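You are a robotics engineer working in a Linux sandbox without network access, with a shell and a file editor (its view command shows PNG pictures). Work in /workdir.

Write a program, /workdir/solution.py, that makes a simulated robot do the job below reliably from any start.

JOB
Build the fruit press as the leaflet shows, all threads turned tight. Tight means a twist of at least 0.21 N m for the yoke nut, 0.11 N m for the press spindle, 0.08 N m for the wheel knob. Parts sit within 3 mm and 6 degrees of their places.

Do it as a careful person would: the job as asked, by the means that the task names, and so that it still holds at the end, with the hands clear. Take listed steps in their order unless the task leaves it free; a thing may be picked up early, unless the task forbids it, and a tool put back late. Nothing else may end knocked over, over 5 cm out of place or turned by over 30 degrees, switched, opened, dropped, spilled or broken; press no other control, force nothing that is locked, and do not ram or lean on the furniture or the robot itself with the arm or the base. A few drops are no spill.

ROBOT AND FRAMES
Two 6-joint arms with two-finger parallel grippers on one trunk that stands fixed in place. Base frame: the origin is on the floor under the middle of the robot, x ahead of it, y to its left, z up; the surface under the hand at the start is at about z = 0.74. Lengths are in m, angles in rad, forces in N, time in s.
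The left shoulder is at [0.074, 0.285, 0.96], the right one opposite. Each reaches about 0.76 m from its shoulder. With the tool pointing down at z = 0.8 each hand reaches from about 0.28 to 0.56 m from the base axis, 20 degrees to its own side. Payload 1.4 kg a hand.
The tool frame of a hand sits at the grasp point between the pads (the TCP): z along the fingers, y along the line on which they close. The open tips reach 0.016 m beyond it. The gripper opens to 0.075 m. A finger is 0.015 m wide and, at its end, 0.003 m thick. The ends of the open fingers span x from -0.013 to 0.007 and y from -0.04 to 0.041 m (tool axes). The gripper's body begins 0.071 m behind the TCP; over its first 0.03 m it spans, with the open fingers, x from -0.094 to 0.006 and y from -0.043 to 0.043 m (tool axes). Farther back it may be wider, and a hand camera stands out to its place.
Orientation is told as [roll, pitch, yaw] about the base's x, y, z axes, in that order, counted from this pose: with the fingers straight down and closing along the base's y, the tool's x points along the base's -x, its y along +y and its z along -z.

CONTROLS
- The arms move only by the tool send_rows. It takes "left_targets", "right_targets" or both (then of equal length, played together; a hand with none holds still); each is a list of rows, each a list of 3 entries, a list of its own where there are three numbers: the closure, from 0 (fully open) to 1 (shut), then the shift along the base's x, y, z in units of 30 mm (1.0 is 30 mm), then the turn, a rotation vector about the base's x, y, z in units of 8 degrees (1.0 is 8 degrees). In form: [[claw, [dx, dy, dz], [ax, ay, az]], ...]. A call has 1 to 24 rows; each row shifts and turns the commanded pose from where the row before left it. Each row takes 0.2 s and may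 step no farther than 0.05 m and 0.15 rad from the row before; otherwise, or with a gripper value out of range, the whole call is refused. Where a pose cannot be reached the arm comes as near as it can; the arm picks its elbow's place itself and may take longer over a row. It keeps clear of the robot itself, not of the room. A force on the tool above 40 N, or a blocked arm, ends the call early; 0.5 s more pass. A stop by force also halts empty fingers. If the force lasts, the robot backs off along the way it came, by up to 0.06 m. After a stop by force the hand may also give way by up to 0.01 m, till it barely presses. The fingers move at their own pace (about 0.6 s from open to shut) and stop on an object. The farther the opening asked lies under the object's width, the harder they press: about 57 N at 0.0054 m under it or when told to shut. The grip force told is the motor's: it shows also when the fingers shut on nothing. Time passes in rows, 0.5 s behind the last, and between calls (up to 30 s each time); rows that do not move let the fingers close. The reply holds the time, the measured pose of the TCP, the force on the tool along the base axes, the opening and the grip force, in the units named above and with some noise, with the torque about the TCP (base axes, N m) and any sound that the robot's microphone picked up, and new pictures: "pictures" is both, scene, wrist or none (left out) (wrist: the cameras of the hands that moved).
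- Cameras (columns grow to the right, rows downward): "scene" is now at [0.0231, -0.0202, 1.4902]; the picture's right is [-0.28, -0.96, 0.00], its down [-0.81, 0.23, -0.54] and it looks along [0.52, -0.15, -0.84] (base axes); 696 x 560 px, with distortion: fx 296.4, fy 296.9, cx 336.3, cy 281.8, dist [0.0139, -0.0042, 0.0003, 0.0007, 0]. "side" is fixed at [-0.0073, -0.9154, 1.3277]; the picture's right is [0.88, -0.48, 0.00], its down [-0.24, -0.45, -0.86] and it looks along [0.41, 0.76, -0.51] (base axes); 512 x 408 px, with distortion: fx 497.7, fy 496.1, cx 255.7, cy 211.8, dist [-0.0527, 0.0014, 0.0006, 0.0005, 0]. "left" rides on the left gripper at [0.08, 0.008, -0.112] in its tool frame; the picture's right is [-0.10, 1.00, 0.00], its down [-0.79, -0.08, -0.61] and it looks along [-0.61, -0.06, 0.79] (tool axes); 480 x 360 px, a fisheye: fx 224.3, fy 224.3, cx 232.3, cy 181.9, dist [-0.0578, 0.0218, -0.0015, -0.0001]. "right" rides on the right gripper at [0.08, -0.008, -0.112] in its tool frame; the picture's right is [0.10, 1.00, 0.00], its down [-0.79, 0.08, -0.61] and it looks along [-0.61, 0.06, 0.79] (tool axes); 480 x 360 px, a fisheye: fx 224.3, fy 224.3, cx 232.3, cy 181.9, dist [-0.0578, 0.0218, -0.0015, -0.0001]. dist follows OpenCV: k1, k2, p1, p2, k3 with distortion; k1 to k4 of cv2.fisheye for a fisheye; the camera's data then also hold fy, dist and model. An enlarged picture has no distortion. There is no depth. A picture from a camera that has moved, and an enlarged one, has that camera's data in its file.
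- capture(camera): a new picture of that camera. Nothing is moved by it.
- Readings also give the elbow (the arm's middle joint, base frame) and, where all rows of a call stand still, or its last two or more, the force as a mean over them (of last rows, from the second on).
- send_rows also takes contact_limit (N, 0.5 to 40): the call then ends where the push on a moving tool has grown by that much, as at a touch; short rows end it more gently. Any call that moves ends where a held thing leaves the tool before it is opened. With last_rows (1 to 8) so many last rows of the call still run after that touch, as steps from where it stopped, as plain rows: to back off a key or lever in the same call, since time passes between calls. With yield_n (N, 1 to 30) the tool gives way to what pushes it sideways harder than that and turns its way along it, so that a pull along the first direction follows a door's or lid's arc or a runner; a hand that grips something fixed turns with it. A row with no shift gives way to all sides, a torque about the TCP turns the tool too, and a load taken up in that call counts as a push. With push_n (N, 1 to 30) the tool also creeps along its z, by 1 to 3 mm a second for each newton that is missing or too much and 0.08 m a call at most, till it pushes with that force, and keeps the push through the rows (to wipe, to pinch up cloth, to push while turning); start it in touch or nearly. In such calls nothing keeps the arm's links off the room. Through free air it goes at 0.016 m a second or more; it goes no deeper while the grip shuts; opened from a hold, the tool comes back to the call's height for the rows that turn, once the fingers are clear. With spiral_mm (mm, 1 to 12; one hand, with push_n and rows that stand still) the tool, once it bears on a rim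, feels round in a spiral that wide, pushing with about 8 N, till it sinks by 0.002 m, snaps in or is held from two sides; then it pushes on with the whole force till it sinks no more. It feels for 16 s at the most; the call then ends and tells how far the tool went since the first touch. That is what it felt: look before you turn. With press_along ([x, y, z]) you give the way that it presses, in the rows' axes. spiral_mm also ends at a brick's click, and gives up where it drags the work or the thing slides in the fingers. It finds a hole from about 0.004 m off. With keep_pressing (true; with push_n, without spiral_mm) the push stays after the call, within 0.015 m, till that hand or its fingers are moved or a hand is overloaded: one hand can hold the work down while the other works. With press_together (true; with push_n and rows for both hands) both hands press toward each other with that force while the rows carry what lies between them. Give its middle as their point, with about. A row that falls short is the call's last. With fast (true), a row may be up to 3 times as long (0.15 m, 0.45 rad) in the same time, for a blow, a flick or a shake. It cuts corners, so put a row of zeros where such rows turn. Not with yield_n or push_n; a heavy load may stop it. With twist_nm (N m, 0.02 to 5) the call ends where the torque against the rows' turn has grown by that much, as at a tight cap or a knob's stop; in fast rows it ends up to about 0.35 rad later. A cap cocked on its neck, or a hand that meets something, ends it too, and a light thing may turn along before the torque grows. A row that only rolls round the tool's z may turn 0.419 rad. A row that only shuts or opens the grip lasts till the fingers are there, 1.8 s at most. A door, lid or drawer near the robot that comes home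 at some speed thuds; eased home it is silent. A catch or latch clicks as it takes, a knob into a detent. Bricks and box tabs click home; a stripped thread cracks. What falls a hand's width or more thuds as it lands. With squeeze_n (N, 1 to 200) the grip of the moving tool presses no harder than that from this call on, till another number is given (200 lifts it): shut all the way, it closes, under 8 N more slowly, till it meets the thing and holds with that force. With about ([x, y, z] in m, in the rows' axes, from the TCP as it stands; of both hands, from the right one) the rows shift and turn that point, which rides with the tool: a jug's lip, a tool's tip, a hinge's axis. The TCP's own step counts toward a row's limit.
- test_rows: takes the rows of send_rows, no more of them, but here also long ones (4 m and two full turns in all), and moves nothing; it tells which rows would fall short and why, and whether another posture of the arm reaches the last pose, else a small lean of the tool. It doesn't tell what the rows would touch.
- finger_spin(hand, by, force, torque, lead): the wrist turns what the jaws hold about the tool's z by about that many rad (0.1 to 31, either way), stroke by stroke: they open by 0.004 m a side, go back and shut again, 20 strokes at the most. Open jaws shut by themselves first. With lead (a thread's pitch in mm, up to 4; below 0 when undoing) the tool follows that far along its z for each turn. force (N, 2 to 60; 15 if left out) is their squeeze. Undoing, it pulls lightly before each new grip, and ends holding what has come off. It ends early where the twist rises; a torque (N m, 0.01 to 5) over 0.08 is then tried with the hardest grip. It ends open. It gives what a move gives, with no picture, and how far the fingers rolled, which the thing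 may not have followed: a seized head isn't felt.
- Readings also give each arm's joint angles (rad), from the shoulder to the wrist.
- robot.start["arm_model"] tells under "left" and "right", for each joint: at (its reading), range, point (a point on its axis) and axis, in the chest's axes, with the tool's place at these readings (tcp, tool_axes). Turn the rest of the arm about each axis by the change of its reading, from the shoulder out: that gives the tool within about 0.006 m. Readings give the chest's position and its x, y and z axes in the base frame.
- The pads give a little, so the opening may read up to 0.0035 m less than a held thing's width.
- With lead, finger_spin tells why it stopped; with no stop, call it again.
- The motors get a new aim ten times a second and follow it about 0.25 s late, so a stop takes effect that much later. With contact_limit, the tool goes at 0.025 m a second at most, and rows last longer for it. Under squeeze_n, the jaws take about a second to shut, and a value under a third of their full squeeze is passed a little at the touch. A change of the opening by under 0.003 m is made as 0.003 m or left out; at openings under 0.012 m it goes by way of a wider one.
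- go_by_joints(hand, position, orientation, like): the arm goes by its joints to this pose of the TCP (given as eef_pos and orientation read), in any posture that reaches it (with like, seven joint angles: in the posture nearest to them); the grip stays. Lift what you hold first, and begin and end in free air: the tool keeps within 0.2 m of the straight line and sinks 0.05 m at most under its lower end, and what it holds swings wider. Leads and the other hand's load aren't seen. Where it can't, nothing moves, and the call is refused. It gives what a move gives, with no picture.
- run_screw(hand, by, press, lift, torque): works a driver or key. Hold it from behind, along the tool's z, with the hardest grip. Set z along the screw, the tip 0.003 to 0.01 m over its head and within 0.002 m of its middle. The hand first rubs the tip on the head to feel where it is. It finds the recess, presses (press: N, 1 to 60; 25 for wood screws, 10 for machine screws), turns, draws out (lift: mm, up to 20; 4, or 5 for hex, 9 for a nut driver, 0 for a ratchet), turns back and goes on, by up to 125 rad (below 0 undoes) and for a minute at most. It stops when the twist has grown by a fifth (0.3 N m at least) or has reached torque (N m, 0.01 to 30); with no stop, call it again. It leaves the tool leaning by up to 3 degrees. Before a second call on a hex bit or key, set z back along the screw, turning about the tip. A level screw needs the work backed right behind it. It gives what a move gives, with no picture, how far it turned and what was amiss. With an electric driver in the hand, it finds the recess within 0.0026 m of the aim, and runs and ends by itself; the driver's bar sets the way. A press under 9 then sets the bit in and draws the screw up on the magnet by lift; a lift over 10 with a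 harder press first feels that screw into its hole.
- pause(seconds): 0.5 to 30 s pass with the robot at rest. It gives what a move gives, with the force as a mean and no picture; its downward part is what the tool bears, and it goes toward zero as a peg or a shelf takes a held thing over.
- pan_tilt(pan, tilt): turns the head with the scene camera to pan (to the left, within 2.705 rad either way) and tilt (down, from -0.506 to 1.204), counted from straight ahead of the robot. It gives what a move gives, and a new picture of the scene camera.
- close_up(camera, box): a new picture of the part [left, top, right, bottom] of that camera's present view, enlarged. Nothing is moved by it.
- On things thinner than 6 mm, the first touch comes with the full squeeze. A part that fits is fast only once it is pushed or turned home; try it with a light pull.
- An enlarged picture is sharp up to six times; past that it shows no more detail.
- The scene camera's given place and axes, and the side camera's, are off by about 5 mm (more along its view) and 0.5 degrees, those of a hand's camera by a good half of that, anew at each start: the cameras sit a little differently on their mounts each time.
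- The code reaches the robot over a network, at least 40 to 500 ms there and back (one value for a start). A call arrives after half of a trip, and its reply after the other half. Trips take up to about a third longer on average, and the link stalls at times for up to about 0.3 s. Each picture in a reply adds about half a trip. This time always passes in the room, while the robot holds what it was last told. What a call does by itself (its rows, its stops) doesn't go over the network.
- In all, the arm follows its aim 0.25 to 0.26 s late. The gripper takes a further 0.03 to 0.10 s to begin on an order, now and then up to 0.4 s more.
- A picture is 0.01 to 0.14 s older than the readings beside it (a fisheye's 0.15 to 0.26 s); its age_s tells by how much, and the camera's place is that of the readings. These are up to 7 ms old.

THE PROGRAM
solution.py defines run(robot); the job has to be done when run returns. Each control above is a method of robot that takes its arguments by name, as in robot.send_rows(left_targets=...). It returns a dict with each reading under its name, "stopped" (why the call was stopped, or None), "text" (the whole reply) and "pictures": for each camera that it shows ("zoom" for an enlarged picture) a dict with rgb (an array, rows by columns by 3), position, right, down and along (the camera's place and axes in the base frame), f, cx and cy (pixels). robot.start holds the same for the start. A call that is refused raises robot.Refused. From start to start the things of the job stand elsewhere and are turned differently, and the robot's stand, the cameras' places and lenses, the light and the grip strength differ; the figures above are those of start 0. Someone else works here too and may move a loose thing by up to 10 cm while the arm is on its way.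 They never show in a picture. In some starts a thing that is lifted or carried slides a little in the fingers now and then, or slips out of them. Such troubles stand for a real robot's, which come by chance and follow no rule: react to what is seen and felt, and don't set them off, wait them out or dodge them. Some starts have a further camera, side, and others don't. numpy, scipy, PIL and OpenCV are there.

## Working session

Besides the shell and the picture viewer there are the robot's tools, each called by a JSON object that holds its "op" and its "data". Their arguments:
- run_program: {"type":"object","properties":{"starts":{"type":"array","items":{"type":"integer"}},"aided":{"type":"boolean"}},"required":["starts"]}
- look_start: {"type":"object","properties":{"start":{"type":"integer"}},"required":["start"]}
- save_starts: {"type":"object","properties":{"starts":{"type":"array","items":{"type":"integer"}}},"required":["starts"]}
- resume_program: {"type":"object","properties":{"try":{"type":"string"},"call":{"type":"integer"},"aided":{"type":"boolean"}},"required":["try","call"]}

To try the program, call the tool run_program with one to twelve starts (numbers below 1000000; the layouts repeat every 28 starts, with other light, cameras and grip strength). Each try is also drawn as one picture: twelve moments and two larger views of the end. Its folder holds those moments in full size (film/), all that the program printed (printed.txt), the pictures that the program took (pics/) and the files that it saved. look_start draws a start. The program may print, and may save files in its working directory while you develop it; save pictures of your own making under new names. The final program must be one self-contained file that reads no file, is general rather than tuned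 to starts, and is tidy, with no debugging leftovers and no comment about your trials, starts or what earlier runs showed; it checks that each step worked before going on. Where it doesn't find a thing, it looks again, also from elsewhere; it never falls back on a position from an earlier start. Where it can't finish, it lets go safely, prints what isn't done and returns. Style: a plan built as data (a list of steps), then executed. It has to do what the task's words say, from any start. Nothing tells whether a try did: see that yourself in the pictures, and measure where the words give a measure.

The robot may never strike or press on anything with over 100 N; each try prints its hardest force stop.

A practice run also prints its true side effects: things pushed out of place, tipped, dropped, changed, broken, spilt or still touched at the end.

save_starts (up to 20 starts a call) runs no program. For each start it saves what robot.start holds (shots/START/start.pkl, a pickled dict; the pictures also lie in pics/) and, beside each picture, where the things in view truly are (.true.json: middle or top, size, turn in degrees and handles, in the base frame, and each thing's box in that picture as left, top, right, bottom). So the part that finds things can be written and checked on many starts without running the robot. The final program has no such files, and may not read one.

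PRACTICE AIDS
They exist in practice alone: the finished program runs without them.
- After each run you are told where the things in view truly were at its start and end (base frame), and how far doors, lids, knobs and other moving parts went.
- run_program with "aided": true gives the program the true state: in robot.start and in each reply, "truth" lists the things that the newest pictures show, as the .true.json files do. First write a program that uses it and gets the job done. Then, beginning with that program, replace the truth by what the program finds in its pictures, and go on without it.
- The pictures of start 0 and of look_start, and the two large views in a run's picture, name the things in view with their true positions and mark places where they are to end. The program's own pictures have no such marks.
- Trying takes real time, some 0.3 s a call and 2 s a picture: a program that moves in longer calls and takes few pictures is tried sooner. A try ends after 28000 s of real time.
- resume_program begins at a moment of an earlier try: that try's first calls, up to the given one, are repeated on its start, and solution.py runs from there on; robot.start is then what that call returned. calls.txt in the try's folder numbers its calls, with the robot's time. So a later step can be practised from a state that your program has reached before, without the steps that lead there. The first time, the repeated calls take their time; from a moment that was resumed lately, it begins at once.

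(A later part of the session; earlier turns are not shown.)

```bash
cd /workdir; cat src/d_vision.py src/e_survey.py
```

```text
# ---------------------------------------------------------------- pictures

class View:
    """A picture with its camera."""

    def __init__(self, picture):
        self.rgb = picture['rgb']
        self.size = np.array(self.rgb.shape[1::-1])
        self.focal = np.array([picture['f'], picture.get('fy', picture['f'])])
        self.centre = np.array([picture['cx'], picture['cy']])
        self.model, self.dist = picture.get('model'), picture.get('dist')
        u, _, v = np.linalg.svd(np.c_[picture['right'], picture['down'], picture['along']])
        self.pose = pose(picture['position'], u @ v)
        smooth = cv2.GaussianBlur(self.rgb.astype(np.float32), (0, 0), 0.7)
        self.gx = cv2.Sobel(smooth, cv2.CV_32F, 1, 0, scale=1 / 8)
        self.gy = cv2.Sobel(smooth, cv2.CV_32F, 0, 1, scale=1 / 8)
        self.faint = max(1.5, 1.7 * np.median(np.sqrt((self.gx ** 2 + self.gy ** 2).sum(2))[::3, ::3]))
        self._edge_maps = {}

    def _pixels(self, local):
        k = self.dist
        if self.model == 'fisheye':
            r = norm(local[..., :2], axis=-1, keepdims=True) + 1e-12
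            angle = np.arctan2(r, local[..., 2:])
            plane = local[..., :2] / r * angle * np.polyval([*k[::-1], 1], angle ** 2)
        else:
            plane = local[..., :2] / np.maximum(local[..., 2:], 1e-3)
            if self.model == 'radial':
                a, b = plane[..., :1], plane[..., 1:]
                r2 = np.minimum(a * a + b * b, 3)
                plane = plane * (1 + k[0] * r2 + k[1] * r2 * r2) + np.concatenate(
                    [2 * k[2] * a * b + k[3] * (r2 + 2 * a * a), k[2] * (r2 + 2 * b * b) + 2 * k[3] * a * b], -1)
        return plane * self.focal + self.centre

    def project(self, points):
        return self._pixels((np.asarray(points, float) - self.pose[:3, 3]) @ self.pose[:3, :3])

    def slopes(self, points):
        """The points' pixels, and how these move with the points (n by 2 by 3)."""
        pixels = self.project(points)
        return pixels, np.stack([(self.project(points + step) - pixels) / 1e-5 for step in np.eye(3) * 1e-5], -1)

    def inside(self, pixels, border=3):
        within = ((pixels >= border) & (pixels <= self.size - 1 - border)).all(-1)
        if self.model == 'fisheye':
            within &= norm((pixels - self.centre) / self.focal, axis=-1) < 1.02
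        return within

    def colours(self, pixels):
        where = np.clip(np.round(pixels).astype(int), 0, self.size - 1)
        return self.rgb[where[..., 1], where[..., 0]].astype(float)

    def _strength(self, across2, along2):
        power = np.maximum(across2 - 2 * along2, 0)
        return power / (power + 4 * self.faint ** 2) * (power > self.faint ** 2)

    def edges_across(self, pixels, normals, reach, keep=4):
        """The strongest edges on a line through each pixel: their offsets along the normal, and strengths."""
        steps = np.arange(-reach - 1, reach + 1.01, 0.5, dtype=np.float32)
        grid = (pixels[:, None] + steps[:, None] * normals[:, None]).astype(np.float32)
        gx, gy = (cv2.remap(g, grid, None, cv2.INTER_CUBIC) for g in (self.gx, self.gy))
        nx, ny = normals[:, :1, None].astype(np.float32), normals[:, 1:, None].astype(np.float32)
        across, along = ((gx * nx + gy * ny) ** 2).sum(2), ((gy * nx - gx * ny) ** 2).sum(2)
        before, here, after = across[:, :-2], across[:, 1:-1], across[:, 2:]
        strength = self._strength(here, along[:, 1:-1]) * ((here >= before) & (here > after))
        where = steps[1:-1] + 0.25 * (after - before) / np.maximum(2 * here - before - after, 1e-6)
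        best = np.argsort(-strength * (1 - 0.3 * (steps[1:-1] / reach) ** 2), 1)[:, :keep]
        return np.take_along_axis(where, best, 1).clip(-99, 99), np.take_along_axis(strength, best, 1)

    def edge_maps(self, width=3):
        """For eight directions, how much each pixel's neighbourhood stands out by an edge across that direction."""
        if width not in self._edge_maps:
            xx, xy, yy = (self.gx ** 2).sum(2), (self.gx * self.gy).sum(2), (self.gy ** 2).sum(2)
            maps = []
            for angle in np.arange(8) * np.pi / 8:
                c, s = np.float32(np.cos(angle)), np.float32(np.sin(angle))
                across = c * c * xx + 2 * c * s * xy + s * s * yy
                edges = self._strength(across, 1.5 * (xx + yy - across)).astype(np.float32)
                near = cv2.GaussianBlur(cv2.dilate(edges, np.ones((width, width))), (0, 0), width / 3)
                maps.append(near - 0.5 * cv2.blur(near, (7 * width, 7 * width)))
            self._edge_maps[width] = np.pad(np.array(maps), ((0, 0), (1, 1), (1, 1)))
        return self._edge_maps[width]


# ---------------------------------------------------------------- fitting models to a picture

@dataclass(eq=False)
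class Freedom:
    """How far something may lie from where it is thought to be: columns of spread are twists in the pivot frame."""
    pivot: np.ndarray
    spread: np.ndarray

    def motion(self, amounts):
        return self.pivot @ offset(self.spread @ amounts) @ inv(self.pivot)

    def rates(self, points):
        """How the points move with each column (n by 3 by columns)."""
        shifts, turns = self.pivot[:3, :3] @ self.spread[:3], self.pivot[:3, :3] @ self.spread[3:]
        return shifts + np.cross(turns.T, (points - self.pivot[:3, 3])[:, None]).transpose(0, 2, 1)


def freedom(pivot, shift_mm, turn_deg):
    spread = np.diag(np.r_[np.broadcast_to(shift_mm, 3) * MM, np.broadcast_to(turn_deg, 3) * DEG])
    return Freedom(pivot, spread[:, spread.any(0)])


@dataclass(eq=False)
class Item:
    """A shape in a fit. It moves with its freedoms; one that rides on the hand keeps its place in the picture."""
    shape: Shape
    pose: np.ndarray
    freedoms: tuple = ()
    rides: bool = False
    seen: int = 0            # edge points in view
    match: float = 0.0       # share of them that lie on an edge of the picture
    weakest: float = 0.0     # the same for the direction of edges that fits worst

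    @property
    def fits(self):
        return self.seen >= 12 and self.match >= 0.48 and self.weakest >= 0.36


def hidden(points, eye, items):
    """Which points the items hide from the eye."""
    behind = np.zeros(len(points), bool)
    for item in items:
        back = inv(item.pose)
        behind[~behind] = item.shape.hides(apply(back, points[~behind]), apply(back, eye))
    return behind


class Fit:
    """Moves a camera and some items, within their freedoms, till the items' edges lie on those of a picture."""
    SPACING = 3.0            # px between edge points
    NOISE = 1.2              # px; allows for errors that neighbouring points share

    def __init__(self, view, items, camera=None, screens=(), after=None):
        """after: a fit of other items to the same picture, whose result is taken as given."""
        self.view, self.items, self.camera, self.screens = view, items, camera, list(screens)
        self.columns, count = (dict(after.columns), len(after.amounts)) if after else ({}, 0)
        for free in ([camera] if camera else []) + [f for item in items for f in item.freedoms]:
            if free not in self.columns:
                self.columns[free] = slice(count, count + free.spread.shape[1])
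                count += free.spread.shape[1]
        self.amounts, self.covariance, self.score = np.zeros(count), np.eye(count), 0.0
        if after:
            known = len(after.amounts)
            self.amounts[:known], self.covariance[:known, :known] = after.amounts, after.covariance
        self.expected, self.sureness = self.amounts.copy(), inv(self.covariance)

    def start_from(self, other):
        for free in self.columns.keys() & other.columns.keys():
            self.amounts[self.columns[free]] = other.amounts[other.columns[free]]
        return self

    def moved(self, free):
        return free.motion(self.amounts[self.columns[free]]) if free else np.eye(4)

    def pose_of(self, item):
        """The item's fitted pose; for one that rides, as it would be with the camera unmoved."""
        T = item.pose
        for free in item.freedoms[::-1]:
            T = self.moved(free) @ T
        return T

    def _apparent(self, item):
        return self.pose_of(item) if item.rides else inv(self.moved(self.camera)) @ self.pose_of(item)

    def _sample(self):
        """Picks the edge points that are in view."""
        eye, poses = self.view.pose[:3, 3], [self._apparent(item) for item in self.items + self.screens]
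        local, owner = [], []
        for index, (item, T) in enumerate(zip(self.items, poses)):
            edges = item.shape.edges_from(apply(inv(T), eye))
            scale = self.view.focal[0] / norm(apply(T, item.shape.centre) - eye)
            edges = edges[::max(1, int(round(self.SPACING / (scale * EDGE_STEP))))]
            points = apply(T, edges[:, :3])
            rays = (points - eye) / norm(points - eye, axis=1, keepdims=True)
            good = self.view.inside(self.view.project(points)) & (rays @ self.view.pose[:3, 2] > 0.2)
            good &= np.abs((rays * (edges[:, 3:] @ T[:3, :3].T)).sum(1)) < 0.96
            local.append(edges[good])
            owner.append(np.full(good.sum(), index))
        self.local, self.owner = np.vstack(local), np.concatenate(owner)
        visible = ~hidden(self._points()[0], eye, [Item(item.shape, T) for item, T in zip(self.items + self.screens, poses)])
        self.local, self.owner = self.local[visible], self.owner[visible]
        return len(self.owner) >= 8

    def count(self):
        """How many edge points are in view."""
        self._sample()
        return len(self.owner)

    def _points(self):
        poses = np.array([self._apparent(item) for item in self.items])[self.owner]
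        return (np.einsum('nij,nj->ni', poses[:, :3, :3], self.local[:, :3]) + poses[:, :3, 3],
                np.einsum('nij,nj->ni', poses[:, :3, :3], self.local[:, 3:]))

    def _linearise(self):
        """The points' pixels, the edges' normals there, and how the pixels move with the amounts."""
        points, directions = self._points()
        pixels, slopes = self.view.slopes(points)
        along = np.einsum('nij,nj->ni', slopes, directions)
        normals = np.c_[-along[:, 1], along[:, 0]] / (norm(along, axis=1, keepdims=True) + 1e-12)
        rates = np.zeros((len(points), 3, len(self.amounts)))
        camera = self.moved(self.camera)
        for index, item in enumerate(self.items):
            mine = np.flatnonzero(self.owner == index)
            for free in item.freedoms if len(mine) else ():
                rates[mine, :, self.columns[free]] = (free.rates(points[mine]) if item.rides else
                                                      camera[:3, :3].T @ free.rates(apply(camera, points[mine])))
        if self.camera:
            fixed = ~np.array([item.rides for item in self.items])[self.owner]
            rates[fixed, :, self.columns[self.camera]] = -self.camera.rates(points[fixed])
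        return pixels, normals, slopes @ rates

    def refine(self, reaches=(5, 2.5), resample=True):
        """Pulls the edges onto those of the picture, from as many pixels away as the first reach."""
        for reach in reaches:
            if resample and not self._sample():
                self.score = 0.0
                for item in self.items:
                    item.seen, item.match, item.weakest = 0, 0.0, 0.0
                return self
            pixels, normals, rates = self._linearise()
            where, strength = self.view.edges_across(pixels, normals, reach)
            J, start = np.einsum('ni,nik->nk', normals, rates), self.amounts.copy()
            for width in np.geomspace(reach / 1.7, 0.7, 7):
                misses = where - (J @ (self.amounts - start))[:, None]
                pull = strength * np.exp(-0.5 * (misses / width) ** 2)
                weight = pull.sum(1) / (pull.sum(1) + 0.15) / max(self.NOISE, width) ** 2
                miss = (pull * misses).sum(1) / (pull.sum(1) + 1e-9)
                information = J.T @ (J * weight[:, None]) + self.sureness
                self.amounts = self.amounts + np.linalg.solve(
                    information, J.T @ (weight * miss) - self.sureness @ (self.amounts - self.expected))
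        self.covariance = inv(information)
        misses = where - (J @ (self.amounts - start))[:, None]
        self.hits = (np.minimum(2 * strength, 1) * np.exp(-0.5 * (misses / 0.9) ** 2)).max(1)
        surprise = self.amounts - self.expected
        self.score = self.hits.sum() - 0.25 * len(self.hits) - 0.5 * surprise @ self.sureness @ surprise
        facing = (normals @ [np.cos(np.arange(12) * np.pi / 12), np.sin(np.arange(12) * np.pi / 12)]) ** 4
        for index, item in enumerate(self.items):
            mine = self.owner == index
            item.seen, item.match = mine.sum(), self.hits[mine].sum() / max(mine.sum(), 1)
            item.weakest = ((self.hits[mine] @ facing[mine] + 4 * item.match) / (facing[mine].sum(0) + 4)).min()
        return self

    def search(self, tries=4, budget=12000):
        """Tries a grid over the freedoms that move the picture most, then refines the best places."""
        if not self._sample():
            return self.refine()
        pixels, normals, rates = (a[::max(1, len(self.owner) // 350)] for a in self._linearise())
        spread = np.linalg.cholesky(inv(self.sureness))
        _, sizes, ways = np.linalg.svd(rates.reshape(-1, len(spread)) @ spread / np.sqrt(len(pixels)), False)
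        step = 2.0
        while np.prod(2 * np.floor(2.7 * sizes / step) + 1) > budget:
            step *= 1.1
        counts = np.floor(2.7 * sizes / step).astype(int)
        used = np.flatnonzero(counts)
        if not len(used):
            return self.refine()
        grid = np.array(list(itertools.product(*(range(-n, n + 1) for n in counts[used]))), float)
        strides = spread @ ways[used].T * step / sizes[used]
        sigmas = norm(grid * step / sizes[used], axis=1)
        grid, sigmas = grid[sigmas < 3.3], sigmas[sigmas < 3.3]
        shifts = (rates @ strides).astype(np.float32) @ grid.T.astype(np.float32)
        columns, rows = (np.clip(shifts[:, k] + (pixels[:, k, None] + 1.5).astype(np.float32), 0,
                                 self.view.size[k] + 1).astype(np.int32) for k in (0, 1))
        direction = np.round(np.arctan2(normals[:, 1], normals[:, 0]) / (np.pi / 8)).astype(int) % 8
        maps = self.view.edge_maps(2 * int(max(1, step / 2.5)) + 1)
        scores = maps[direction[:, None], rows, columns].mean(0) - 0.002 * sigmas ** 2
        start, results, top = self.amounts, [], scores.max()
        for _ in range(tries):
            best = scores.argmax()
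            if results and scores[best] < 0.7 * top:
                break
            self.amounts = start + strides @ grid[best]
            self.refine((max(4, 1.5 * step), max(3, 0.8 * step), 2.5), resample=False)
            results.append((self.score, self.amounts))
            scores[norm(grid - grid[best], axis=1) < 2.5] = -9
        self.amounts = max(results, key=lambda result: result[0])[1]
        return self.refine((3, 2))

    @property
    def match(self):
        return sum(item.match * item.seen for item in self.items) / max(1, sum(item.seen for item in self.items))


# ---------------------------------------------------------------- finding things in a wide picture

def ground_grid(step, z=TABLE_Z):
    """Points on the table's plane, as far as any arm reaches."""
    x, y = np.meshgrid(np.arange(0.08, 0.9, step), np.arange(-0.8, 0.8, step), indexing='ij')
    points = np.c_[x.ravel(), y.ravel(), np.full(x.size, z)]
    return points[np.min([norm(points[:, :2] - SHOULDER[hand][:2], axis=1) for hand in HANDS], 0) < 0.8]


def stitched(tiles):
    """One picture out of enlarged pictures from one place."""
    f = np.mean([tile['f'] for tile in tiles])
    boxes = np.array([(np.array([[0, 0], tile['rgb'].shape[1::-1]]) - [tile['cx'], tile['cy']]) * f / tile['f']
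                      for tile in tiles])
    low = boxes[:, 0].min(0)
    size = tuple((boxes[:, 1].max(0) - low).astype(int).tolist())
    rgb = np.zeros((size[1], size[0], 3), np.uint8)
    for tile, box in zip(tiles, boxes):
        warp = np.c_[np.eye(2) * f / tile['f'], box[0] - low]
        cv2.warpAffine(tile['rgb'], warp, size, rgb, cv2.INTER_CUBIC, cv2.BORDER_TRANSPARENT)
    return {**tiles[0], 'rgb': rgb, 'f': f, 'cx': -low[0], 'cy': -low[1]}


class Palette:
    """The colours of a picture, counted from that of the table, which is what most of the work area shows."""

    def __init__(self, view):
        self.masks = {}
        logs = np.log(cv2.GaussianBlur(view.rgb.astype(np.float32), (0, 0), 1.0) + 3)
        self.chroma, self.light = logs[..., [0, 2]] - logs[..., 1:2], logs[..., 1]
        pixels = view.project(ground_grid(0.008))
        columns, rows = pixels[view.inside(pixels)].round().astype(int).T
        lit = self.light[rows, columns] > np.percentile(self.light[rows, columns], 80) - 0.6
        chroma, light = self.chroma[rows, columns][lit], self.light[rows, columns][lit]
        blueness = chroma[:, 1] - chroma[:, 0]
        table = np.abs(blueness - np.percentile(blueness, 80)) < 0.07
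        self.chroma -= np.median(chroma[table], 0)
        self.light -= np.median(light[table])

    def mask(self, names):
        """How much each pixel is like one of these colours, which bright light may bleach."""
        if not self.masks.keys() >= set(names):
            for name in set(names) - self.masks.keys():
                colour, spread = np.float32(COLOURS[name][:2]), COLOURS[name][2]
                strength = np.clip(self.chroma @ colour / max(colour @ colour, 1e-6), COLOURS[name][3], 1.3)
                stray = ((self.chroma - strength[..., None] * colour) ** 2).sum(2)
                self.masks[name] = np.exp(-0.5 * stray / (spread * (0.5 + 0.5 * strength)) ** 2)
                if name == 'black':
                    self.masks[name] *= self.light < cv2.blur(self.light, (61, 61)) - 0.3
        return np.max([self.masks[name] for name in names], 0)


def outline_from_above(shape, rest):
    """Edge points, points on the top, and points on the table around it, for a shape that lies in the pose rest."""
    edges = np.c_[apply(rest, shape.edges[:, :3]), shape.edges[:, 3:] @ rest[:3, :3].T]
    eye = apply(inv(rest), UP * 5)
    edges = edges[~shape.hides(shape.edges[:, :3], eye) & (np.abs(edges[:, 5]) < 0.7)]
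    skin = apply(rest, shape.skin)
    low, high = skin.min(0)[:2] - 0.012, skin.max(0)[:2] + 0.012
    x, y = np.random.default_rng(0).uniform(low, high, (1500, 2)).T
    z = np.max([solid.heights(rest, x, y) for solid in shape.solids], 0)
    tops, beside = np.c_[x, y, z][z > 0], np.c_[x, y, 0 * x][z <= 0]
    return edges[np.linspace(0, len(edges) - 1, 70).astype(int)], tops[:40], beside[:25]


def candidates(view, mask, shape, rest, looks, places, count=4):
    """The likeliest poses of a shape on the table, by its colour's mask and by the picture's edges."""
    edges, tops, beside = outline_from_above(shape, rest)
    reach = norm(tops[:, :2], axis=1).max()
    turns = [rz(yaw) for yaw in (np.arange(0, 2 * np.pi / looks, min(0.25, 0.005 / reach)) if looks else [0])]
    places = places[view.inside(view.project(places))]
    if not len(places):
        return []
    maps, mask = view.edge_maps(), np.pad(mask, 1)

    def scores(places, turns, by_edges):
        pixels, slopes = (a.astype(np.float32) for a in view.slopes(places))

        def cells(points):
            where = (slopes.reshape(-1, 3) @ points.T.astype(np.float32)).reshape(len(places), 2, -1) + pixels[..., None]
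            return tuple(np.clip(where[:, k] + 1.5, 0, view.size[k] + 1).astype(np.int32) for k in (1, 0))
        rows = []
        for turn in turns:
            rows.append(0.4 * mask[cells(tops @ turn.T)].mean(1) - 0.4 * mask[cells(beside @ turn.T)].mean(1))
            if by_edges:
                along = slopes @ turn @ edges[:, 3:].T
                direction = np.round(np.arctan2(along[:, 0], -along[:, 1]) / (np.pi / 8)).astype(int) % 8
                rows[-1] += maps[(direction, *cells(edges[:, :3] @ turn.T))].mean(1)
        return np.array(rows)
    places = places[np.argsort(-scores(places, turns[::4], False).max(0))[:500]]
    places = (places[:, None] + np.array(list(itertools.product((-2, 2), (-2, 2), (0,)))) * MM).reshape(-1, 3)
    table, found = scores(places, turns, True), []
    for _ in range(count):
        turn, place = np.unravel_index(table.argmax(), table.shape)
        found.append(pose(places[place], turns[turn]) @ rest)
        table[:, norm(places - places[place], axis=1) < min(0.5 * reach, 0.012)] = -9
    return found


def colour_share(view, mask, shape, T, rest, screens):
    """How much of the visible top of a shape at T has its colour."""
    points = apply(T @ inv(rest), outline_from_above(shape, rest)[1])
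    pixels = view.project(points[~hidden(points, view.pose[:3, 3], screens)])
    return mask[tuple(pixels[view.inside(pixels)].round().astype(int).T[::-1])].sum() / max(len(pixels), 10)
```

```bash
cd /workdir; cat src/f_world.py src/g_head.py
```

```text
# ---------------------------------------------------------------- what is where

def doubt(shift_mm, turn_deg):
    return np.r_[np.broadcast_to(shift_mm, 3) * MM, np.broadcast_to(turn_deg, 3) * DEG]


LEAST_DOUBT = doubt(0.25, 0.15)
ON_TABLE = doubt((2.5, 2.5, 0), (0, 0, 2))
ROBOT_BODY = Shape([prism(rectangle(200, 840), 880, 920, place=at(60), show='')]
                   + [prism(45, 920, 1000, place=at(60, side), show='') for side in (-300, 300)])


@dataclass(eq=False)
class Thing:
    name: str
    kind: Kind
    support: 'Thing' = None     # what it rests on; None for the table
    local: np.ndarray = None    # its pose there; None while it is held or not found
    slack: np.ndarray = None    # how freely it lies there
    doubt: np.ndarray = None    # how far its pose may be off
    sighting: Item = None       # how it fitted the last picture
    tight: bool = False

    @property
    def shown(self):
        return self.sighting is not None and self.sighting.fits

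    @property
    def pose(self):
        return self.support.pose @ self.local if self.support else self.local

    @property
    def stack(self):
        """From what lies on the table up to the thing itself."""
        return (self.support.stack if self.support else []) + [self]

    @property
    def located(self):
        return all(thing.local is not None for thing in self.stack)

    @property
    def middle(self):
        return apply(self.pose, self.kind.shape.centre)

    def put(self, T, support, slack):
        self.support, self.local = support, inv(support.pose) @ T if support else T
        self.slack = self.doubt = slack

    def loosen(self, share):
        self.doubt = np.maximum(self.doubt, share * self.slack)

    def freedom(self):
        doubts = self.doubt.copy()
        upright = tilt_of(self.pose) < 20 * DEG
        if upright and (not self.kind.looks or doubts[5] > 20 * DEG):
            doubts[5] = 0
        return Freedom(self.pose if upright else pose(self.middle), np.diag(doubts)[:, doubts > 0])


class Terrain:
    """The height of whatever stands on and around the table, as seen from straight above."""
    CORNER, CELLS, UNIT = np.array([-0.2, -0.95]), (1200, 1800), 0.25 * MM

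    def __init__(self, floor, placed):
        self.heights, self.widened = floor.copy(), {}
        for shape, T in placed:
            for solid in shape.solids:
                corners = (apply(T, solid.skin)[:, :2] - self.CORNER) / MM
                low = np.maximum(corners.min(0).astype(int) - 1, 0)
                high = np.minimum(corners.max(0).astype(int) + 3, self.CELLS)
                x, y = np.meshgrid(*(self.CORNER[k] + np.arange(low[k], high[k]) * MM for k in (0, 1)), indexing='ij')
                patch = self.heights[low[0]:high[0], low[1]:high[1]]
                patch[:] = np.maximum(patch, (solid.heights(T, x, y) - TABLE_Z) / self.UNIT)

    def above(self, points, margin):
        """How far the points lie above the highest thing within the margin (mm) around them."""
        cell = 1 if margin <= 8 else 3 if margin <= 20 else 6
        if margin not in self.widened:
            coarse = cv2.dilate(self.heights, np.ones((cell, cell)))[::cell, ::cell]
            across = 2 * int(round(margin / cell)) + 1
            self.widened[margin] = cv2.dilate(coarse, cv2.getStructuringElement(cv2.MORPH_ELLIPSE, (across, across)))
        heights = self.widened[margin]
        index = np.clip((points[..., :2] - self.CORNER) / (cell * MM) + 0.5, 0, np.array(heights.shape) - 1).astype(int)
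        return points[..., 2] - TABLE_Z - heights[index[..., 0], index[..., 1]] * self.UNIT

    def clear(self, points, margin, below=None):
        return self.above(points, margin).min() > (margin if below is None else below) * MM


class World:
    """The things of the job, and the room around them."""

    def __init__(self):
        self.base, self.rack, self.holder = Thing('press base', BASE), Thing('rack', RACK), Thing('holder', HOLDER)
        self.staves = [Thing(f'stave {k + 1}', STAVE, self.rack, slot, doubt((0.5, 2, 0), (0.5, 1, 1)), np.zeros(6))
                       for k, slot in enumerate(RACK_SLOTS)]
        self.spindle = Thing('spindle', SPINDLE, self.holder, at(z=HOLDER_FLOOR),
                             doubt((0.7, 0.7, 0.4), 2), doubt((0.3, 0.3, 0), (1, 1, 45)))
        self.sieve, self.hoop, self.block = Thing('sieve', SIEVE), Thing('hoop', HOOP), Thing('press block', BLOCK)
        self.cap, self.yoke, self.wheel = Thing('thrust cap', CAP), Thing('yoke', YOKE), Thing('hand wheel', WHEEL)
        self.nuts, self.knob = [Thing('first nut', NUT), Thing('second nut', NUT)], Thing('knob', KNOB)
        self.things = [self.base, self.rack, self.sieve, self.hoop, self.block, self.yoke, self.holder, self.wheel,
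                       self.cap, *self.nuts, self.knob, self.spindle, *self.staves]
        self.floor = np.zeros(Terrain.CELLS, np.int16)
        self.table = self.spare = None

    def located(self, but=()):
        return [thing for thing in self.things if thing.located and not set(thing.stack) & set(but)]

    def homes(self, thing):
        """The places that are made to keep a thing of this kind."""
        if thing.kind is STAVE:
            return [Place(self.rack, slot, ((16 * MM, MM),)) for slot in RACK_SLOTS]
        return [Place(self.holder, at(z=HOLDER_FLOOR), ((26 * MM, 0.6 * MM),))] if thing.kind is SPINDLE else []

    def terrain(self, but=(), more=(), walls=True):
        return Terrain(self.floor * walls, [(thing.kind.shape, thing.pose) for thing in self.located(but)] + list(more))

    def read_room(self, view):
        """Finds the table; what stands behind its last visible part counts as a wall."""
        cell = 5
        x, y = np.meshgrid(*(Terrain.CORNER[k] + np.arange(2, Terrain.CELLS[k], cell) * MM for k in (0, 1)),
                           indexing='ij')
        points, eye = np.c_[x.ravel(), y.ravel(), np.full(x.size, TABLE_Z + MM)], view.pose[:3, 3]
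        pixels, palette = view.project(points), Palette(view)
        shows = ((palette.mask(['table']) > 0.25) & (palette.light > -0.9)).astype(np.uint8)
        columns, rows = np.clip(pixels, 0, view.size - 1).round().astype(int).T
        bare = cv2.morphologyEx(shows, cv2.MORPH_OPEN, np.ones((3, 3)))[rows, columns] & view.inside(pixels)
        bare &= ~hidden(points, eye, [Item(ROBOT_BODY, np.eye(4))]) & (points[:, 0] > 0.1)
        covered = hidden(points, eye, [Item(thing.kind.shape, thing.pose) for thing in self.located()])
        covered = cv2.dilate(covered.reshape(x.shape).astype(np.uint8), np.ones((5, 5)))
        labels = cv2.connectedComponents(cv2.morphologyEx(bare.reshape(x.shape) | covered, cv2.MORPH_OPEN,
                                                          np.ones((5, 5))), connectivity=4)[1].ravel()
        table = labels == np.bincount(labels[labels > 0]).argmax()
        away = norm(points[:, :2] - eye[:2], axis=1)
        sector = np.degrees(np.arctan2(points[:, 1] - eye[1], points[:, 0] - eye[0])).round().astype(int) % 360
        farthest = np.zeros(360)
        np.maximum.at(farthest, sector[table], away[table])
        beyond = (away > farthest[sector] + 0.005) & (farthest[sector] > 0)
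        walls = np.kron(beyond.reshape(x.shape), np.ones((cell, cell))) * 0.6 / Terrain.UNIT
        self.floor = Terrain(walls.astype(np.int16), [(ROBOT_BODY, np.eye(4))]).heights
        self.table = points[table] - UP * MM
        if self.located():
            planes = ConvexHull(np.vstack([apply(thing.pose, thing.kind.shape.skin[::5])[:, :2]
                                           for thing in self.located()])).equations
            table &= (points[:, :2] @ planes[:, :2].T + planes[:, 2]).max(1) < 0.05
            self.spare = cv2.distanceTransform(table.reshape(x.shape).astype(np.uint8), cv2.DIST_L2, 5) * cell * MM

    def room_around(self, points):
        """How much safe table there is around the points."""
        index = np.clip((points[..., :2] - Terrain.CORNER) / (5 * MM), 0, np.array(self.spare.shape) - 1).astype(int)
        return self.spare[index[..., 0], index[..., 1]]

    def in_view(self, view, but=()):
        def shows(thing):
            toward = thing.middle - view.pose[:3, 3]
            return (toward @ view.pose[:3, 2] > -thing.kind.shape.radius
                    and view.inside(view.project(apply(thing.pose, thing.kind.shape.skin[::7]))).any())
        return [thing for thing in self.located(but) if shows(thing)]

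    def screens(self, view, but=()):
        return [Item(thing.kind.shape, thing.pose) for thing in self.in_view(view, but)] + [Item(ROBOT_BODY, np.eye(4))]

    def fit(self, view, camera, screens=(), wanted=()):
        """Fits the camera and the things in view to a picture, and takes over what fitted well.

        The wanted things are searched for one by one if need be. Gives the fit, or None where nothing fitted."""
        things, screens = self.in_view(view), [*screens, Item(ROBOT_BODY, np.eye(4))]
        for thing in self.things:
            thing.sighting = None
        if not things:
            return None
        free = {below: below.freedom() for thing in things for below in thing.stack}
        items = {thing: Item(thing.kind.shape, thing.pose, tuple(free[below] for below in thing.stack))
                 for thing in things}

        def fit_of(some, after=None):
            others = [Item(thing.kind.shape, thing.pose) for thing in things if thing not in some]
            return Fit(view, [items[thing] for thing in some], camera, screens + others, after)

        def fitting():
            return [thing for thing in things if items[thing].fits]
        rigid = Fit(view, [Item(thing.kind.shape, thing.pose) for thing in things], camera, screens).search()
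        fit = fit_of(things).start_from(rigid).refine((6, 3.5, 2))
        fit = fit_of(fitting()).start_from(fit).refine((3, 2)) if fitting() else None
        for thing in wanted:
            if thing in things and items[thing].seen >= 12 and thing not in fitting():
                alone = fit_of([thing], fit).search()
                fit = alone if thing in fitting() else fit
        moves = {}
        for thing, item in items.items():
            thing.sighting = item
        for thing in {below for thing in fitting() for below in thing.stack}:
            moves[thing] = inv(thing.pose) @ fit.moved(free[thing]) @ thing.pose
        for thing, move in moves.items():
            left = np.sqrt(free[thing].spread ** 2 @ np.diag(fit.covariance)[fit.columns[free[thing]]])
            thing.local = thing.local @ move
            thing.doubt = np.where(left > 0, np.maximum(left, np.minimum(LEAST_DOUBT, thing.doubt)), thing.doubt)
        return fit

    def group(self, thing):
        """The shape and the colours of a thing with all that rests on it."""
        def relative(other):
            return np.eye(4) if other is thing else relative(other.support) @ other.local
        members = [other for other in self.things if thing in other.stack
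                   and all(link.local is not None for link in other.stack[len(thing.stack):])]
        if len(members) == 1:
            return thing.kind.shape, thing.kind.colours, thing.kind.looks
        return (Shape([solid.moved(relative(other)) for other in members for solid in other.kind.shape.solids]),
                {colour for other in members for colour in other.kind.colours}, 1)

    def best_turn(self, view, shape, T, turns, screens, doubts):
        """Fits a shape at T with each of the turns about its z; gives the best item, with its fitted pose."""
        items = []
        for turn in turns:
            start = T @ at(R=rz(turn))
            item = Item(shape, start, (Freedom(pose(T[:3, 3]), np.diag(doubts)[:, doubts > 0]),))
            item.pose = Fit(view, [item], None, screens).refine((6, 4, 2.5)).pose_of(item)
            items.append(item)
        return max(items, key=lambda item: item.match)

    def find_turn(self, thing, view, screens):
        """Tries a thing at all its turns in a picture that shows it from near by."""
        turns = np.arange(thing.kind.twins) * 2 * np.pi / thing.kind.twins / thing.kind.looks
        doubts = np.r_[thing.doubt[:5], 5 * DEG]
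        item = self.best_turn(view, thing.kind.shape, thing.pose, turns, self.screens(view, [thing]) + screens, doubts)
        if item.fits:
            thing.put(item.pose, thing.support, doubts)

    def find(self, thing, view, palette, screens=(), fallen=False):
        """Looks for a thing all over the table in a picture; true where it is found."""
        shape, colours, looks = self.group(thing)
        mask, screens = palette.mask(colours), self.screens(view, [thing]) + list(screens)
        terrain, places = self.terrain([thing], walls=False), ground_grid(0.008)
        places = places[terrain.above(places, 6) > -MM]
        doubts, best = doubt((3, 3, 0), (0, 0, 4)), (0.0, None, None)
        for rest in (np.eye(4), *(thing.kind.rests if fallen else ())):
            upright = rest[2, 2] > 0.99
            for T in candidates(view, mask, shape, rest, looks if upright else 1, places):
                item = self.best_turn(view, shape, T, [0], screens, doubts)
                share = colour_share(view, mask, shape, item.pose, rest, screens)
                whole = Fit(view, [Item(shape, item.pose)]).count()
                free = np.mean(terrain.above(apply(item.pose, shape.skin), 0) > -2 * MM)
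                if DEBUG: print(thing.name,item.pose[:2,3],round(item.match,2),round(share,2),item.seen,whole,round(free,2))
                if item.seen > 0.4 * whole and share > 0.3 and free > 0.85 and item.match + 0.4 * share > best[0]:
                    best = (item.match + 0.4 * share, item, upright)
        _, item, upright = best
        if item and upright and thing.kind.twins > 1:
            turns = np.arange(thing.kind.twins) * 2 * np.pi / thing.kind.twins / max(looks, 1)
            item = self.best_turn(view, shape, item.pose, turns, screens, doubts)
        if item is None or item.match < LEAST_MATCH[thing.kind]:
            return False
        thing.put(item.pose, None, ON_TABLE)
        return True


# ---------------------------------------------------------------- the head camera

class Head:
    """Surveys the table. The arms have to be out of the way."""
    TILE = np.array([232, 187])      # px of the whole picture that one enlarged picture covers

    def __init__(self, robot, world):
        self.robot, self.world = robot, world
        self.error, self.doubt = np.eye(4), doubt(5, 0.5)

    def _view(self, picture):
        view = View(picture)
        view.pose = view.pose @ self.error
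        return view

    def whole(self):
        return self._view(self.robot.capture(camera='scene')['pictures']['scene'])

    def enlarged(self, whole, points):
        """An enlarged picture that holds all these points."""
        pixels = whole.project(points)
        low, high = np.maximum(pixels.min(0) - 8, 0), np.minimum(pixels.max(0) + 8, whole.size)
        counts = np.ceil((high - low) / (self.TILE - 4)).astype(int)
        first = np.clip((low + high - counts * (self.TILE - 4)) / 2, 0, None)
        corners = [np.minimum(first + np.array(index) * (self.TILE - 4), whole.size - self.TILE)
                   for index in np.ndindex(*counts)]
        return self._view(stitched([self.robot.close_up(camera='scene', box=np.r_[corner, corner + self.TILE].tolist())
                                    ['pictures']['zoom'] for corner in corners]))

    def align(self, view):
        """Fits the camera and the known things to a picture."""
        camera = Freedom(view.pose, np.diag(self.doubt))
        fit = self.world.fit(view, camera)
        if fit:
            aligned = fit.moved(camera) @ view.pose
            self.error, view.pose, self.doubt = self.error @ inv(view.pose) @ aligned, aligned, doubt(4, 0.4)

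    def survey(self):
        """Checks the things that lie on the table, and looks all over it for those that are not where they were."""
        world, whole, first = self.world, self.whole(), self.world.table is None
        if first:
            world.read_room(whole)
        near = np.min([norm(world.table[:, :2] - SHOULDER[hand][:2], axis=1) for hand in HANDS], 0) < 0.76
        view = self.enlarged(whole, world.table[near & (np.abs(world.table[:, 1]) < 0.7)])
        self.align(view)
        doubted = {thing: thing.local for thing in world.located() if thing.support is None
                   and thing.sighting and thing.sighting.seen >= 12 and thing.sighting.match < 0.35}
        for thing in doubted:
            thing.local = None
        palette = Palette(view)
        for thing in world.things:
            if thing.support is None and thing.local is None:
                if world.find(thing, view, palette, fallen=not first):
                    thing.loosen(3)
                else:
                    thing.local = doubted.get(thing)
        if first:
            self.align(view)
            whole.pose = view.pose
            world.read_room(whole)
```

```bash
cd /workdir; cat src/h_arm.py
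```

```text
# ---------------------------------------------------------------- the hand

PAD = np.array([0.5, 0, -10]) * MM      # the middle of the pads
WIDEST = 75 * MM
FINGER_SECTIONS = ((-16, 4, 2.8), (0, 17, 5), (12, 29, 8), (30, 47, 14), (70, 95, 26))     # z, back edge, thickness
FINGER_OUTLINE = np.array([(35, 0, 28), (25.1, 0, 14), (17.8, 0, 2), (9.2, 0, -8), (4, 0, -13.6), (-7, 0, -13.6),
                           (-7, 2.7, -13.6), (-7, 3.7, -8), (-7, 5, -1), (-7, 6.2, 6), (-7, 7.7, 14), (-7, 11.9, 24)])


def finger_shape(side):
    return Shape([hull([(x, side * y, z) for z, back, thickness in pair for x in (-7, back) for y in (0, thickness)])
                  for pair in zip(FINGER_SECTIONS, FINGER_SECTIONS[1:])])


FINGERS = {side: finger_shape(side) for side in (-1, 1)}
FINGER_TIPS = {side: Shape(FINGERS[side].solids[:1]).cloud(2.5 * MM) for side in (-1, 1)}
FINGER_BACKS = {side: Shape(FINGERS[side].solids[1:]).cloud(6 * MM) for side in (-1, 1)}
PALM = Shape([prism(rectangle(100, 86), 70, 101, place=at(44), show=''), prism(30, 101, 190, place=at(44), show='')])
PALM_CLOUD = np.vstack([PALM.cloud(9 * MM), Shape([prism(rectangle(34, 44), 108, 140, place=at(-86))]).cloud(7 * MM)])


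def hand_clouds(opening):
    """Points on the fingertips, and on the rest of the hand."""
    tips, backs = (np.vstack([cloud[side] + [0, side * opening / 2, 0] for side in cloud])
                   for cloud in (FINGER_TIPS, FINGER_BACKS))
    return tips, np.vstack([backs, PALM_CLOUD])


# ---------------------------------------------------------------- an arm

class Calibration:
    """Where a hand truly is at given motor angles: a Kalman filter on the arm's errors, fed by the hand's camera."""
    OFFSET, PLAY, SCALE, DRIFT, STAND, TOOL = (slice(6 * k, 6 * k + 6) for k in range(6))
    MIDDLE, PIVOT = np.array([0, 0.3, 1.5, 1.2, 0, 0]), pose((0.45, -0.1, TABLE_Z))
    WANDER = np.array([2, 2.5, 3, 4, 4, 4]) * 1e-3

    def __init__(self, hand):
        self.hand, self.last, self.looks = hand, self.MIDDLE, 0
        self.errors = np.zeros(36)
        self.errors[self.PLAY] = -0.004
        self.covariance = np.diag(np.r_[np.array([1.2, 1.2, 1.5, 2.5, 2.5, 2.5]) * DEG, [0.004] * 6, [0.008] * 6,
                                        self.WANDER, doubt((6, 6, 1.5), (0.1, 0.1, 0.5)), doubt(1, 0.3)] ** 2)

    def _stand(self):
        return self.PIVOT @ offset(self.errors[self.STAND]) @ inv(self.PIVOT)

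    def _true(self, joints):
        e = self.errors
        return joints + e[self.OFFSET] + e[self.DRIFT] + e[self.SCALE] * (joints - self.MIDDLE)

    def pose_at(self, joints):
        return self._stand() @ forward(self.hand, self._true(joints)) @ offset(self.errors[self.TOOL])

    def joints_for(self, T):
        true = inverse(self.hand, inv(self._stand()) @ T @ inv(offset(self.errors[self.TOOL])))
        return true - (self._true(true) - true) / (1 + self.errors[self.SCALE])

    def freedom(self, motors, sides):
        """Readies the filter for a picture; gives how far the hand may be from where it is thought to be."""
        kept = np.ones(36)
        kept[self.DRIFT] = 0.9 * np.exp(-norm(motors - self.last) / 0.6)
        self.errors, self.covariance, self.last = self.errors * kept, self.covariance * np.outer(kept, kept), motors
        self.covariance[self.DRIFT, self.DRIFT] += np.diag(self.WANDER ** 2 * (1 - kept[self.DRIFT] ** 2))
        joints = motors + self.errors[self.PLAY] * sides
        T = self.pose_at(joints)
        J = np.kron(np.eye(2), T[:3, :3].T) @ jacobian(self.hand, self._true(joints))
        self._rates = np.hstack([J, J * sides, J * (joints - self.MIDDLE), J, adjoint(inv(T) @ self.PIVOT), np.eye(6)])
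        return Freedom(T, np.linalg.cholesky(self._rates @ self.covariance @ self._rates.T
                                             + np.diag(doubt(0.1, 0.03) ** 2)))

    def learn(self, sides, free, amounts, covariance):
        """Takes in the fit of the freedom that was given out last."""
        gain = self.covariance @ self._rates.T @ inv(free.spread).T
        seen = free.motion(amounts) @ free.pivot
        for _ in range(2):
            miss = twist_of(inv(self.pose_at(self.last + self.errors[self.PLAY] * sides)) @ seen)
            self.errors = self.errors + gain @ np.linalg.solve(free.spread, miss)
        self.covariance = self.covariance - gain @ (np.eye(6) - covariance) @ gain.T
        self.looks += 1


class Blocked(Failed):
    """A move ended early."""


class Arm:
    """Moves one arm. Friction and play make each joint trail its command on the side it last moved from."""
    FRICTION = np.array([5, 15, 12, 9, 7, 7]) * 1e-3        # rad
    STIFFNESS = np.array([80, 80, 80, 10, 10, 10])          # N m / rad
    BACK_OFF = np.array([6, 8, 8, 10, 10, 10]) * 1e-3       # rad

    def __init__(self, robot, hand):
        self.robot, self.hand, self.calibration = robot, hand, Calibration(hand)
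        self.sides, self.closure, self.parked = np.zeros(6), 0.0, False
        self.held = self.held_width = None      # the thing in the hand, and its width between the pads
        self.hold = self.first_hold = None      # its pose in the hand: as last seen, and as it was taken
        self.take(robot.start)
        self.aim, self.target, self.farthest = forward(hand, self.motors), self.joints, self.joints
        self.lens = View(robot.start['pictures'][hand])
        self.mount = inv(self.aim) @ self.lens.pose

    def take(self, reply):
        roll, pitch, yaw = reply[f'{self.hand}_orientation']
        self.motors = inverse(self.hand, pose(reply[f'{self.hand}_eef_pos'], rz(yaw) @ ry(pitch) @ rx(roll)))
        self.opening = reply[f'{self.hand}_width']
        self.force, self.moment = (np.array(reply[f'{self.hand}_{name}']) for name in ('force', 'moment'))
        return reply

    @property
    def play(self):
        return self.calibration.errors[Calibration.PLAY]

    @property
    def joints(self):
        return self.motors + self.play * self.sides

    @property
    def pose(self):
        return self.calibration.pose_at(self.joints)

    @property
    def emptied(self):
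        """Whether the thing that it held has slipped out."""
        return self.held is not None and self.opening < self.held_width - 4.5 * MM

    def joints_for(self, T):
        return self.calibration.joints_for(T)

    def _rows(self, command, fast):
        """The rows from the present aim to the pose at these motor angles."""
        goal = forward(self.hand, np.clip(command, JOINT_LOW - [0, 0, 0.1, 0, 0, 0], JOINT_HIGH))
        shift, turn = goal[:3, 3] - self.aim[:3, 3], rlog(goal[:3, :3] @ self.aim[:3, :3].T)
        count = int(max(norm(shift) / 0.0495, norm(turn) / 0.149) / (3 if fast else 1)) + 1
        self.aim = goal
        return [[self.closure, (shift / count / 0.03).tolist(), (turn / count / (8 * DEG)).tolist()]] * count

    def _command(self, joints, lead=0.0):
        return joints + (self.FRICTION - self.play) * self.sides + lead

    def _send(self, rows, **options):
        for first in range(0, len(rows), 24):
            reply = self.take(self.robot.send_rows(**{f'{self.hand}_targets': rows[first:first + 24]}, **options))
            if reply['stopped']:
                self.resume(1.0)
                self.take(self.robot.pause(seconds=1))
                raise Blocked(f"the {self.hand} arm {reply['stopped']}")

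    def resume(self, share):
        """After a move through free air: takes the place where the arm came to rest as that of its command."""
        self.aim = blend(self.aim, forward(self.hand, self._command(self.joints)), share)
        self.target = self.farthest = self.joints

    def follow(self, path, exact=True, lead=0.0, still=0, **options):
        """Goes through these joint angles. lead is added to the commands, for a force to be borne."""
        rows, self.parked = [], False
        for joints in path:
            sides = np.where((joints - self.farthest) * self.sides < -0.002, -self.sides, self.sides)
            sides = np.where(sides == 0, np.sign(joints - self.target), sides)
            self.farthest = np.where((joints - self.farthest) * sides > 0, joints, self.farthest)
            turned, self.sides = (sides != self.sides).any(), sides
            if turned and exact:
                rows += self._rows(self._command(self.target, lead), options.get('fast'))
            rows += self._rows(self._command(joints, lead), options.get('fast'))
            self.target = joints
        self._send(rows + [[self.closure, [0, 0, 0], [0, 0, 0]]] * still, **options)

    def straight(self, T, step=0.02, start=()):
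        """The joint angles along a straight way to T from the last target, or from the end of the path start."""
        start = self.calibration.pose_at([self.target, *start][-1])
        twist = twist_of(inv(start) @ T)
        count = int(max(norm(twist[:3]) / step, norm(twist[3:]) / 0.1)) + 1
        path = self.joints_for(np.array([blend(start, T, (k + 1) / count) for k in range(count)]))
        if joint_room(path).min() < -0.05:
            raise Failed(f'the {self.hand} arm does not reach that far')
        return list(path)

    def run_up(self, T):
        """The last two steps to T, such that each joint arrives the way it will go on when the hand is lowered."""
        joints = self.joints_for(T)
        onward = self.joints_for(raised(T, -0.01)) - joints
        sides = np.where(np.abs(onward) > 0.002, np.sign(onward), [1, 1, 1, -1, -1, 1])
        return [joints - sides * self.BACK_OFF, joints]

    def miss(self, T):
        """How far the pads, and what they hold, are from where they would be with the hand at T."""
        points = np.vstack([PAD, apply(self.hold, self.held.kind.shape.skin[::9])]) if self.held else PAD[None]
        return norm(apply(self.pose, points) - apply(T, points), axis=1).max()

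    def arrive(self, path, T):
        """Goes along the path and on to T, which is in free air."""
        self.follow([*path, *self.run_up(T)], exact=False, still=1)
        self.resume(0.4 if self.miss(T) < 2.5 * MM else 0.8)

    def come_down(self, T, height=12 * MM):
        """Goes to that height over T, or as high as it reaches, and from there slowly down to T."""
        line = self.joints_for(np.array([raised(T, z) for z in np.arange(0, height + MM, 3 * MM)]))
        line = line[:max(1, np.argmax(np.r_[joint_room(line), -1] < 0))]
        top = self.calibration.pose_at(line[-1])
        now = self.calibration.pose_at(self.target)
        way = self.straight(raised(now, min(top[2, 3] - now[2, 3], 0.012)), 6 * MM) if now[2, 3] < top[2, 3] - 4 * MM else []
        self.follow([*way, *self.straight(top, start=way[-1:])[:-1], self.run_up(top)[0], *line[::-1]], still=1)

    def settle(self, T, tolerance, tries=2):
        """Brings the hand to T, which is in free air, till it is within the tolerance."""
        for _ in range(tries):
            if self.miss(T) > tolerance:
                self.come_down(T)
                self.resume(0.3 if self.miss(T) < 2.5 * MM else 0.7)

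    def set_opening(self, opening):
        """Takes effect with the next move."""
        self.closure = float(np.clip(1 - opening / WIDEST, 0, 1))

    def jaws(self, opening):
        self.set_opening(opening)
        self._send([[self.closure, [0, 0, 0], [0, 0, 0]]])

    def cloud(self, opening=None):
        """Points all over the hand and what it holds."""
        held = [apply(self.hold, self.held.kind.shape.skin)] if self.held else []
        return np.vstack([*hand_clouds(opening or self.opening), *held])

    def screens(self):
        """The hand itself, which hides a part of its camera's view."""
        T = self.pose
        return [Item(PALM, T, rides=True)] + [Item(FINGERS[side], T @ pose((0, side * self.opening / 2, 0)), rides=True)
                                              for side in FINGERS]

    def picture(self, points=None, half=100):
        """A picture of the hand's camera: the whole, or an enlarged one of that many px around these points."""
        if points is None:
            view = View(self.robot.capture(camera=self.hand)['pictures'][self.hand])
        else:
            self.lens.pose = self.pose @ self.mount
            pixels, room = self.lens.project(points), np.array([165, 150]) - half
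            middle = np.clip((pixels.min(0) + pixels.max(0)) / 2, self.lens.centre - room, self.lens.centre + room)
            box = np.r_[middle - half, middle + half].tolist()
            view = View(self.robot.close_up(camera=self.hand, box=box)['pictures']['zoom'])
        view.pose = self.pose @ self.mount
        return view

    def find_fingers(self):
        """Measures how the camera sits on the hand, by the outline of the fingers; true where that worked."""
        self.jaws(0.07)
        view = self.picture(np.array([apply(self.pose, (0, side * 0.04, 0)) for side in FINGERS]), 80)
        outlines = [Item(Shape([wire((FINGER_OUTLINE + [0, self.opening / MM / 2, 0]) * [1, side, 1])]), self.pose)
                    for side in FINGERS]
        camera = freedom(view.pose, (2, 2, 3), 0.2)
        fit = Fit(view, outlines, camera).search()
        if min(item.match for item in outlines) < 0.55:
            return False
        self.mount = inv(self.pose) @ fit.moved(camera) @ view.pose
        return True
```

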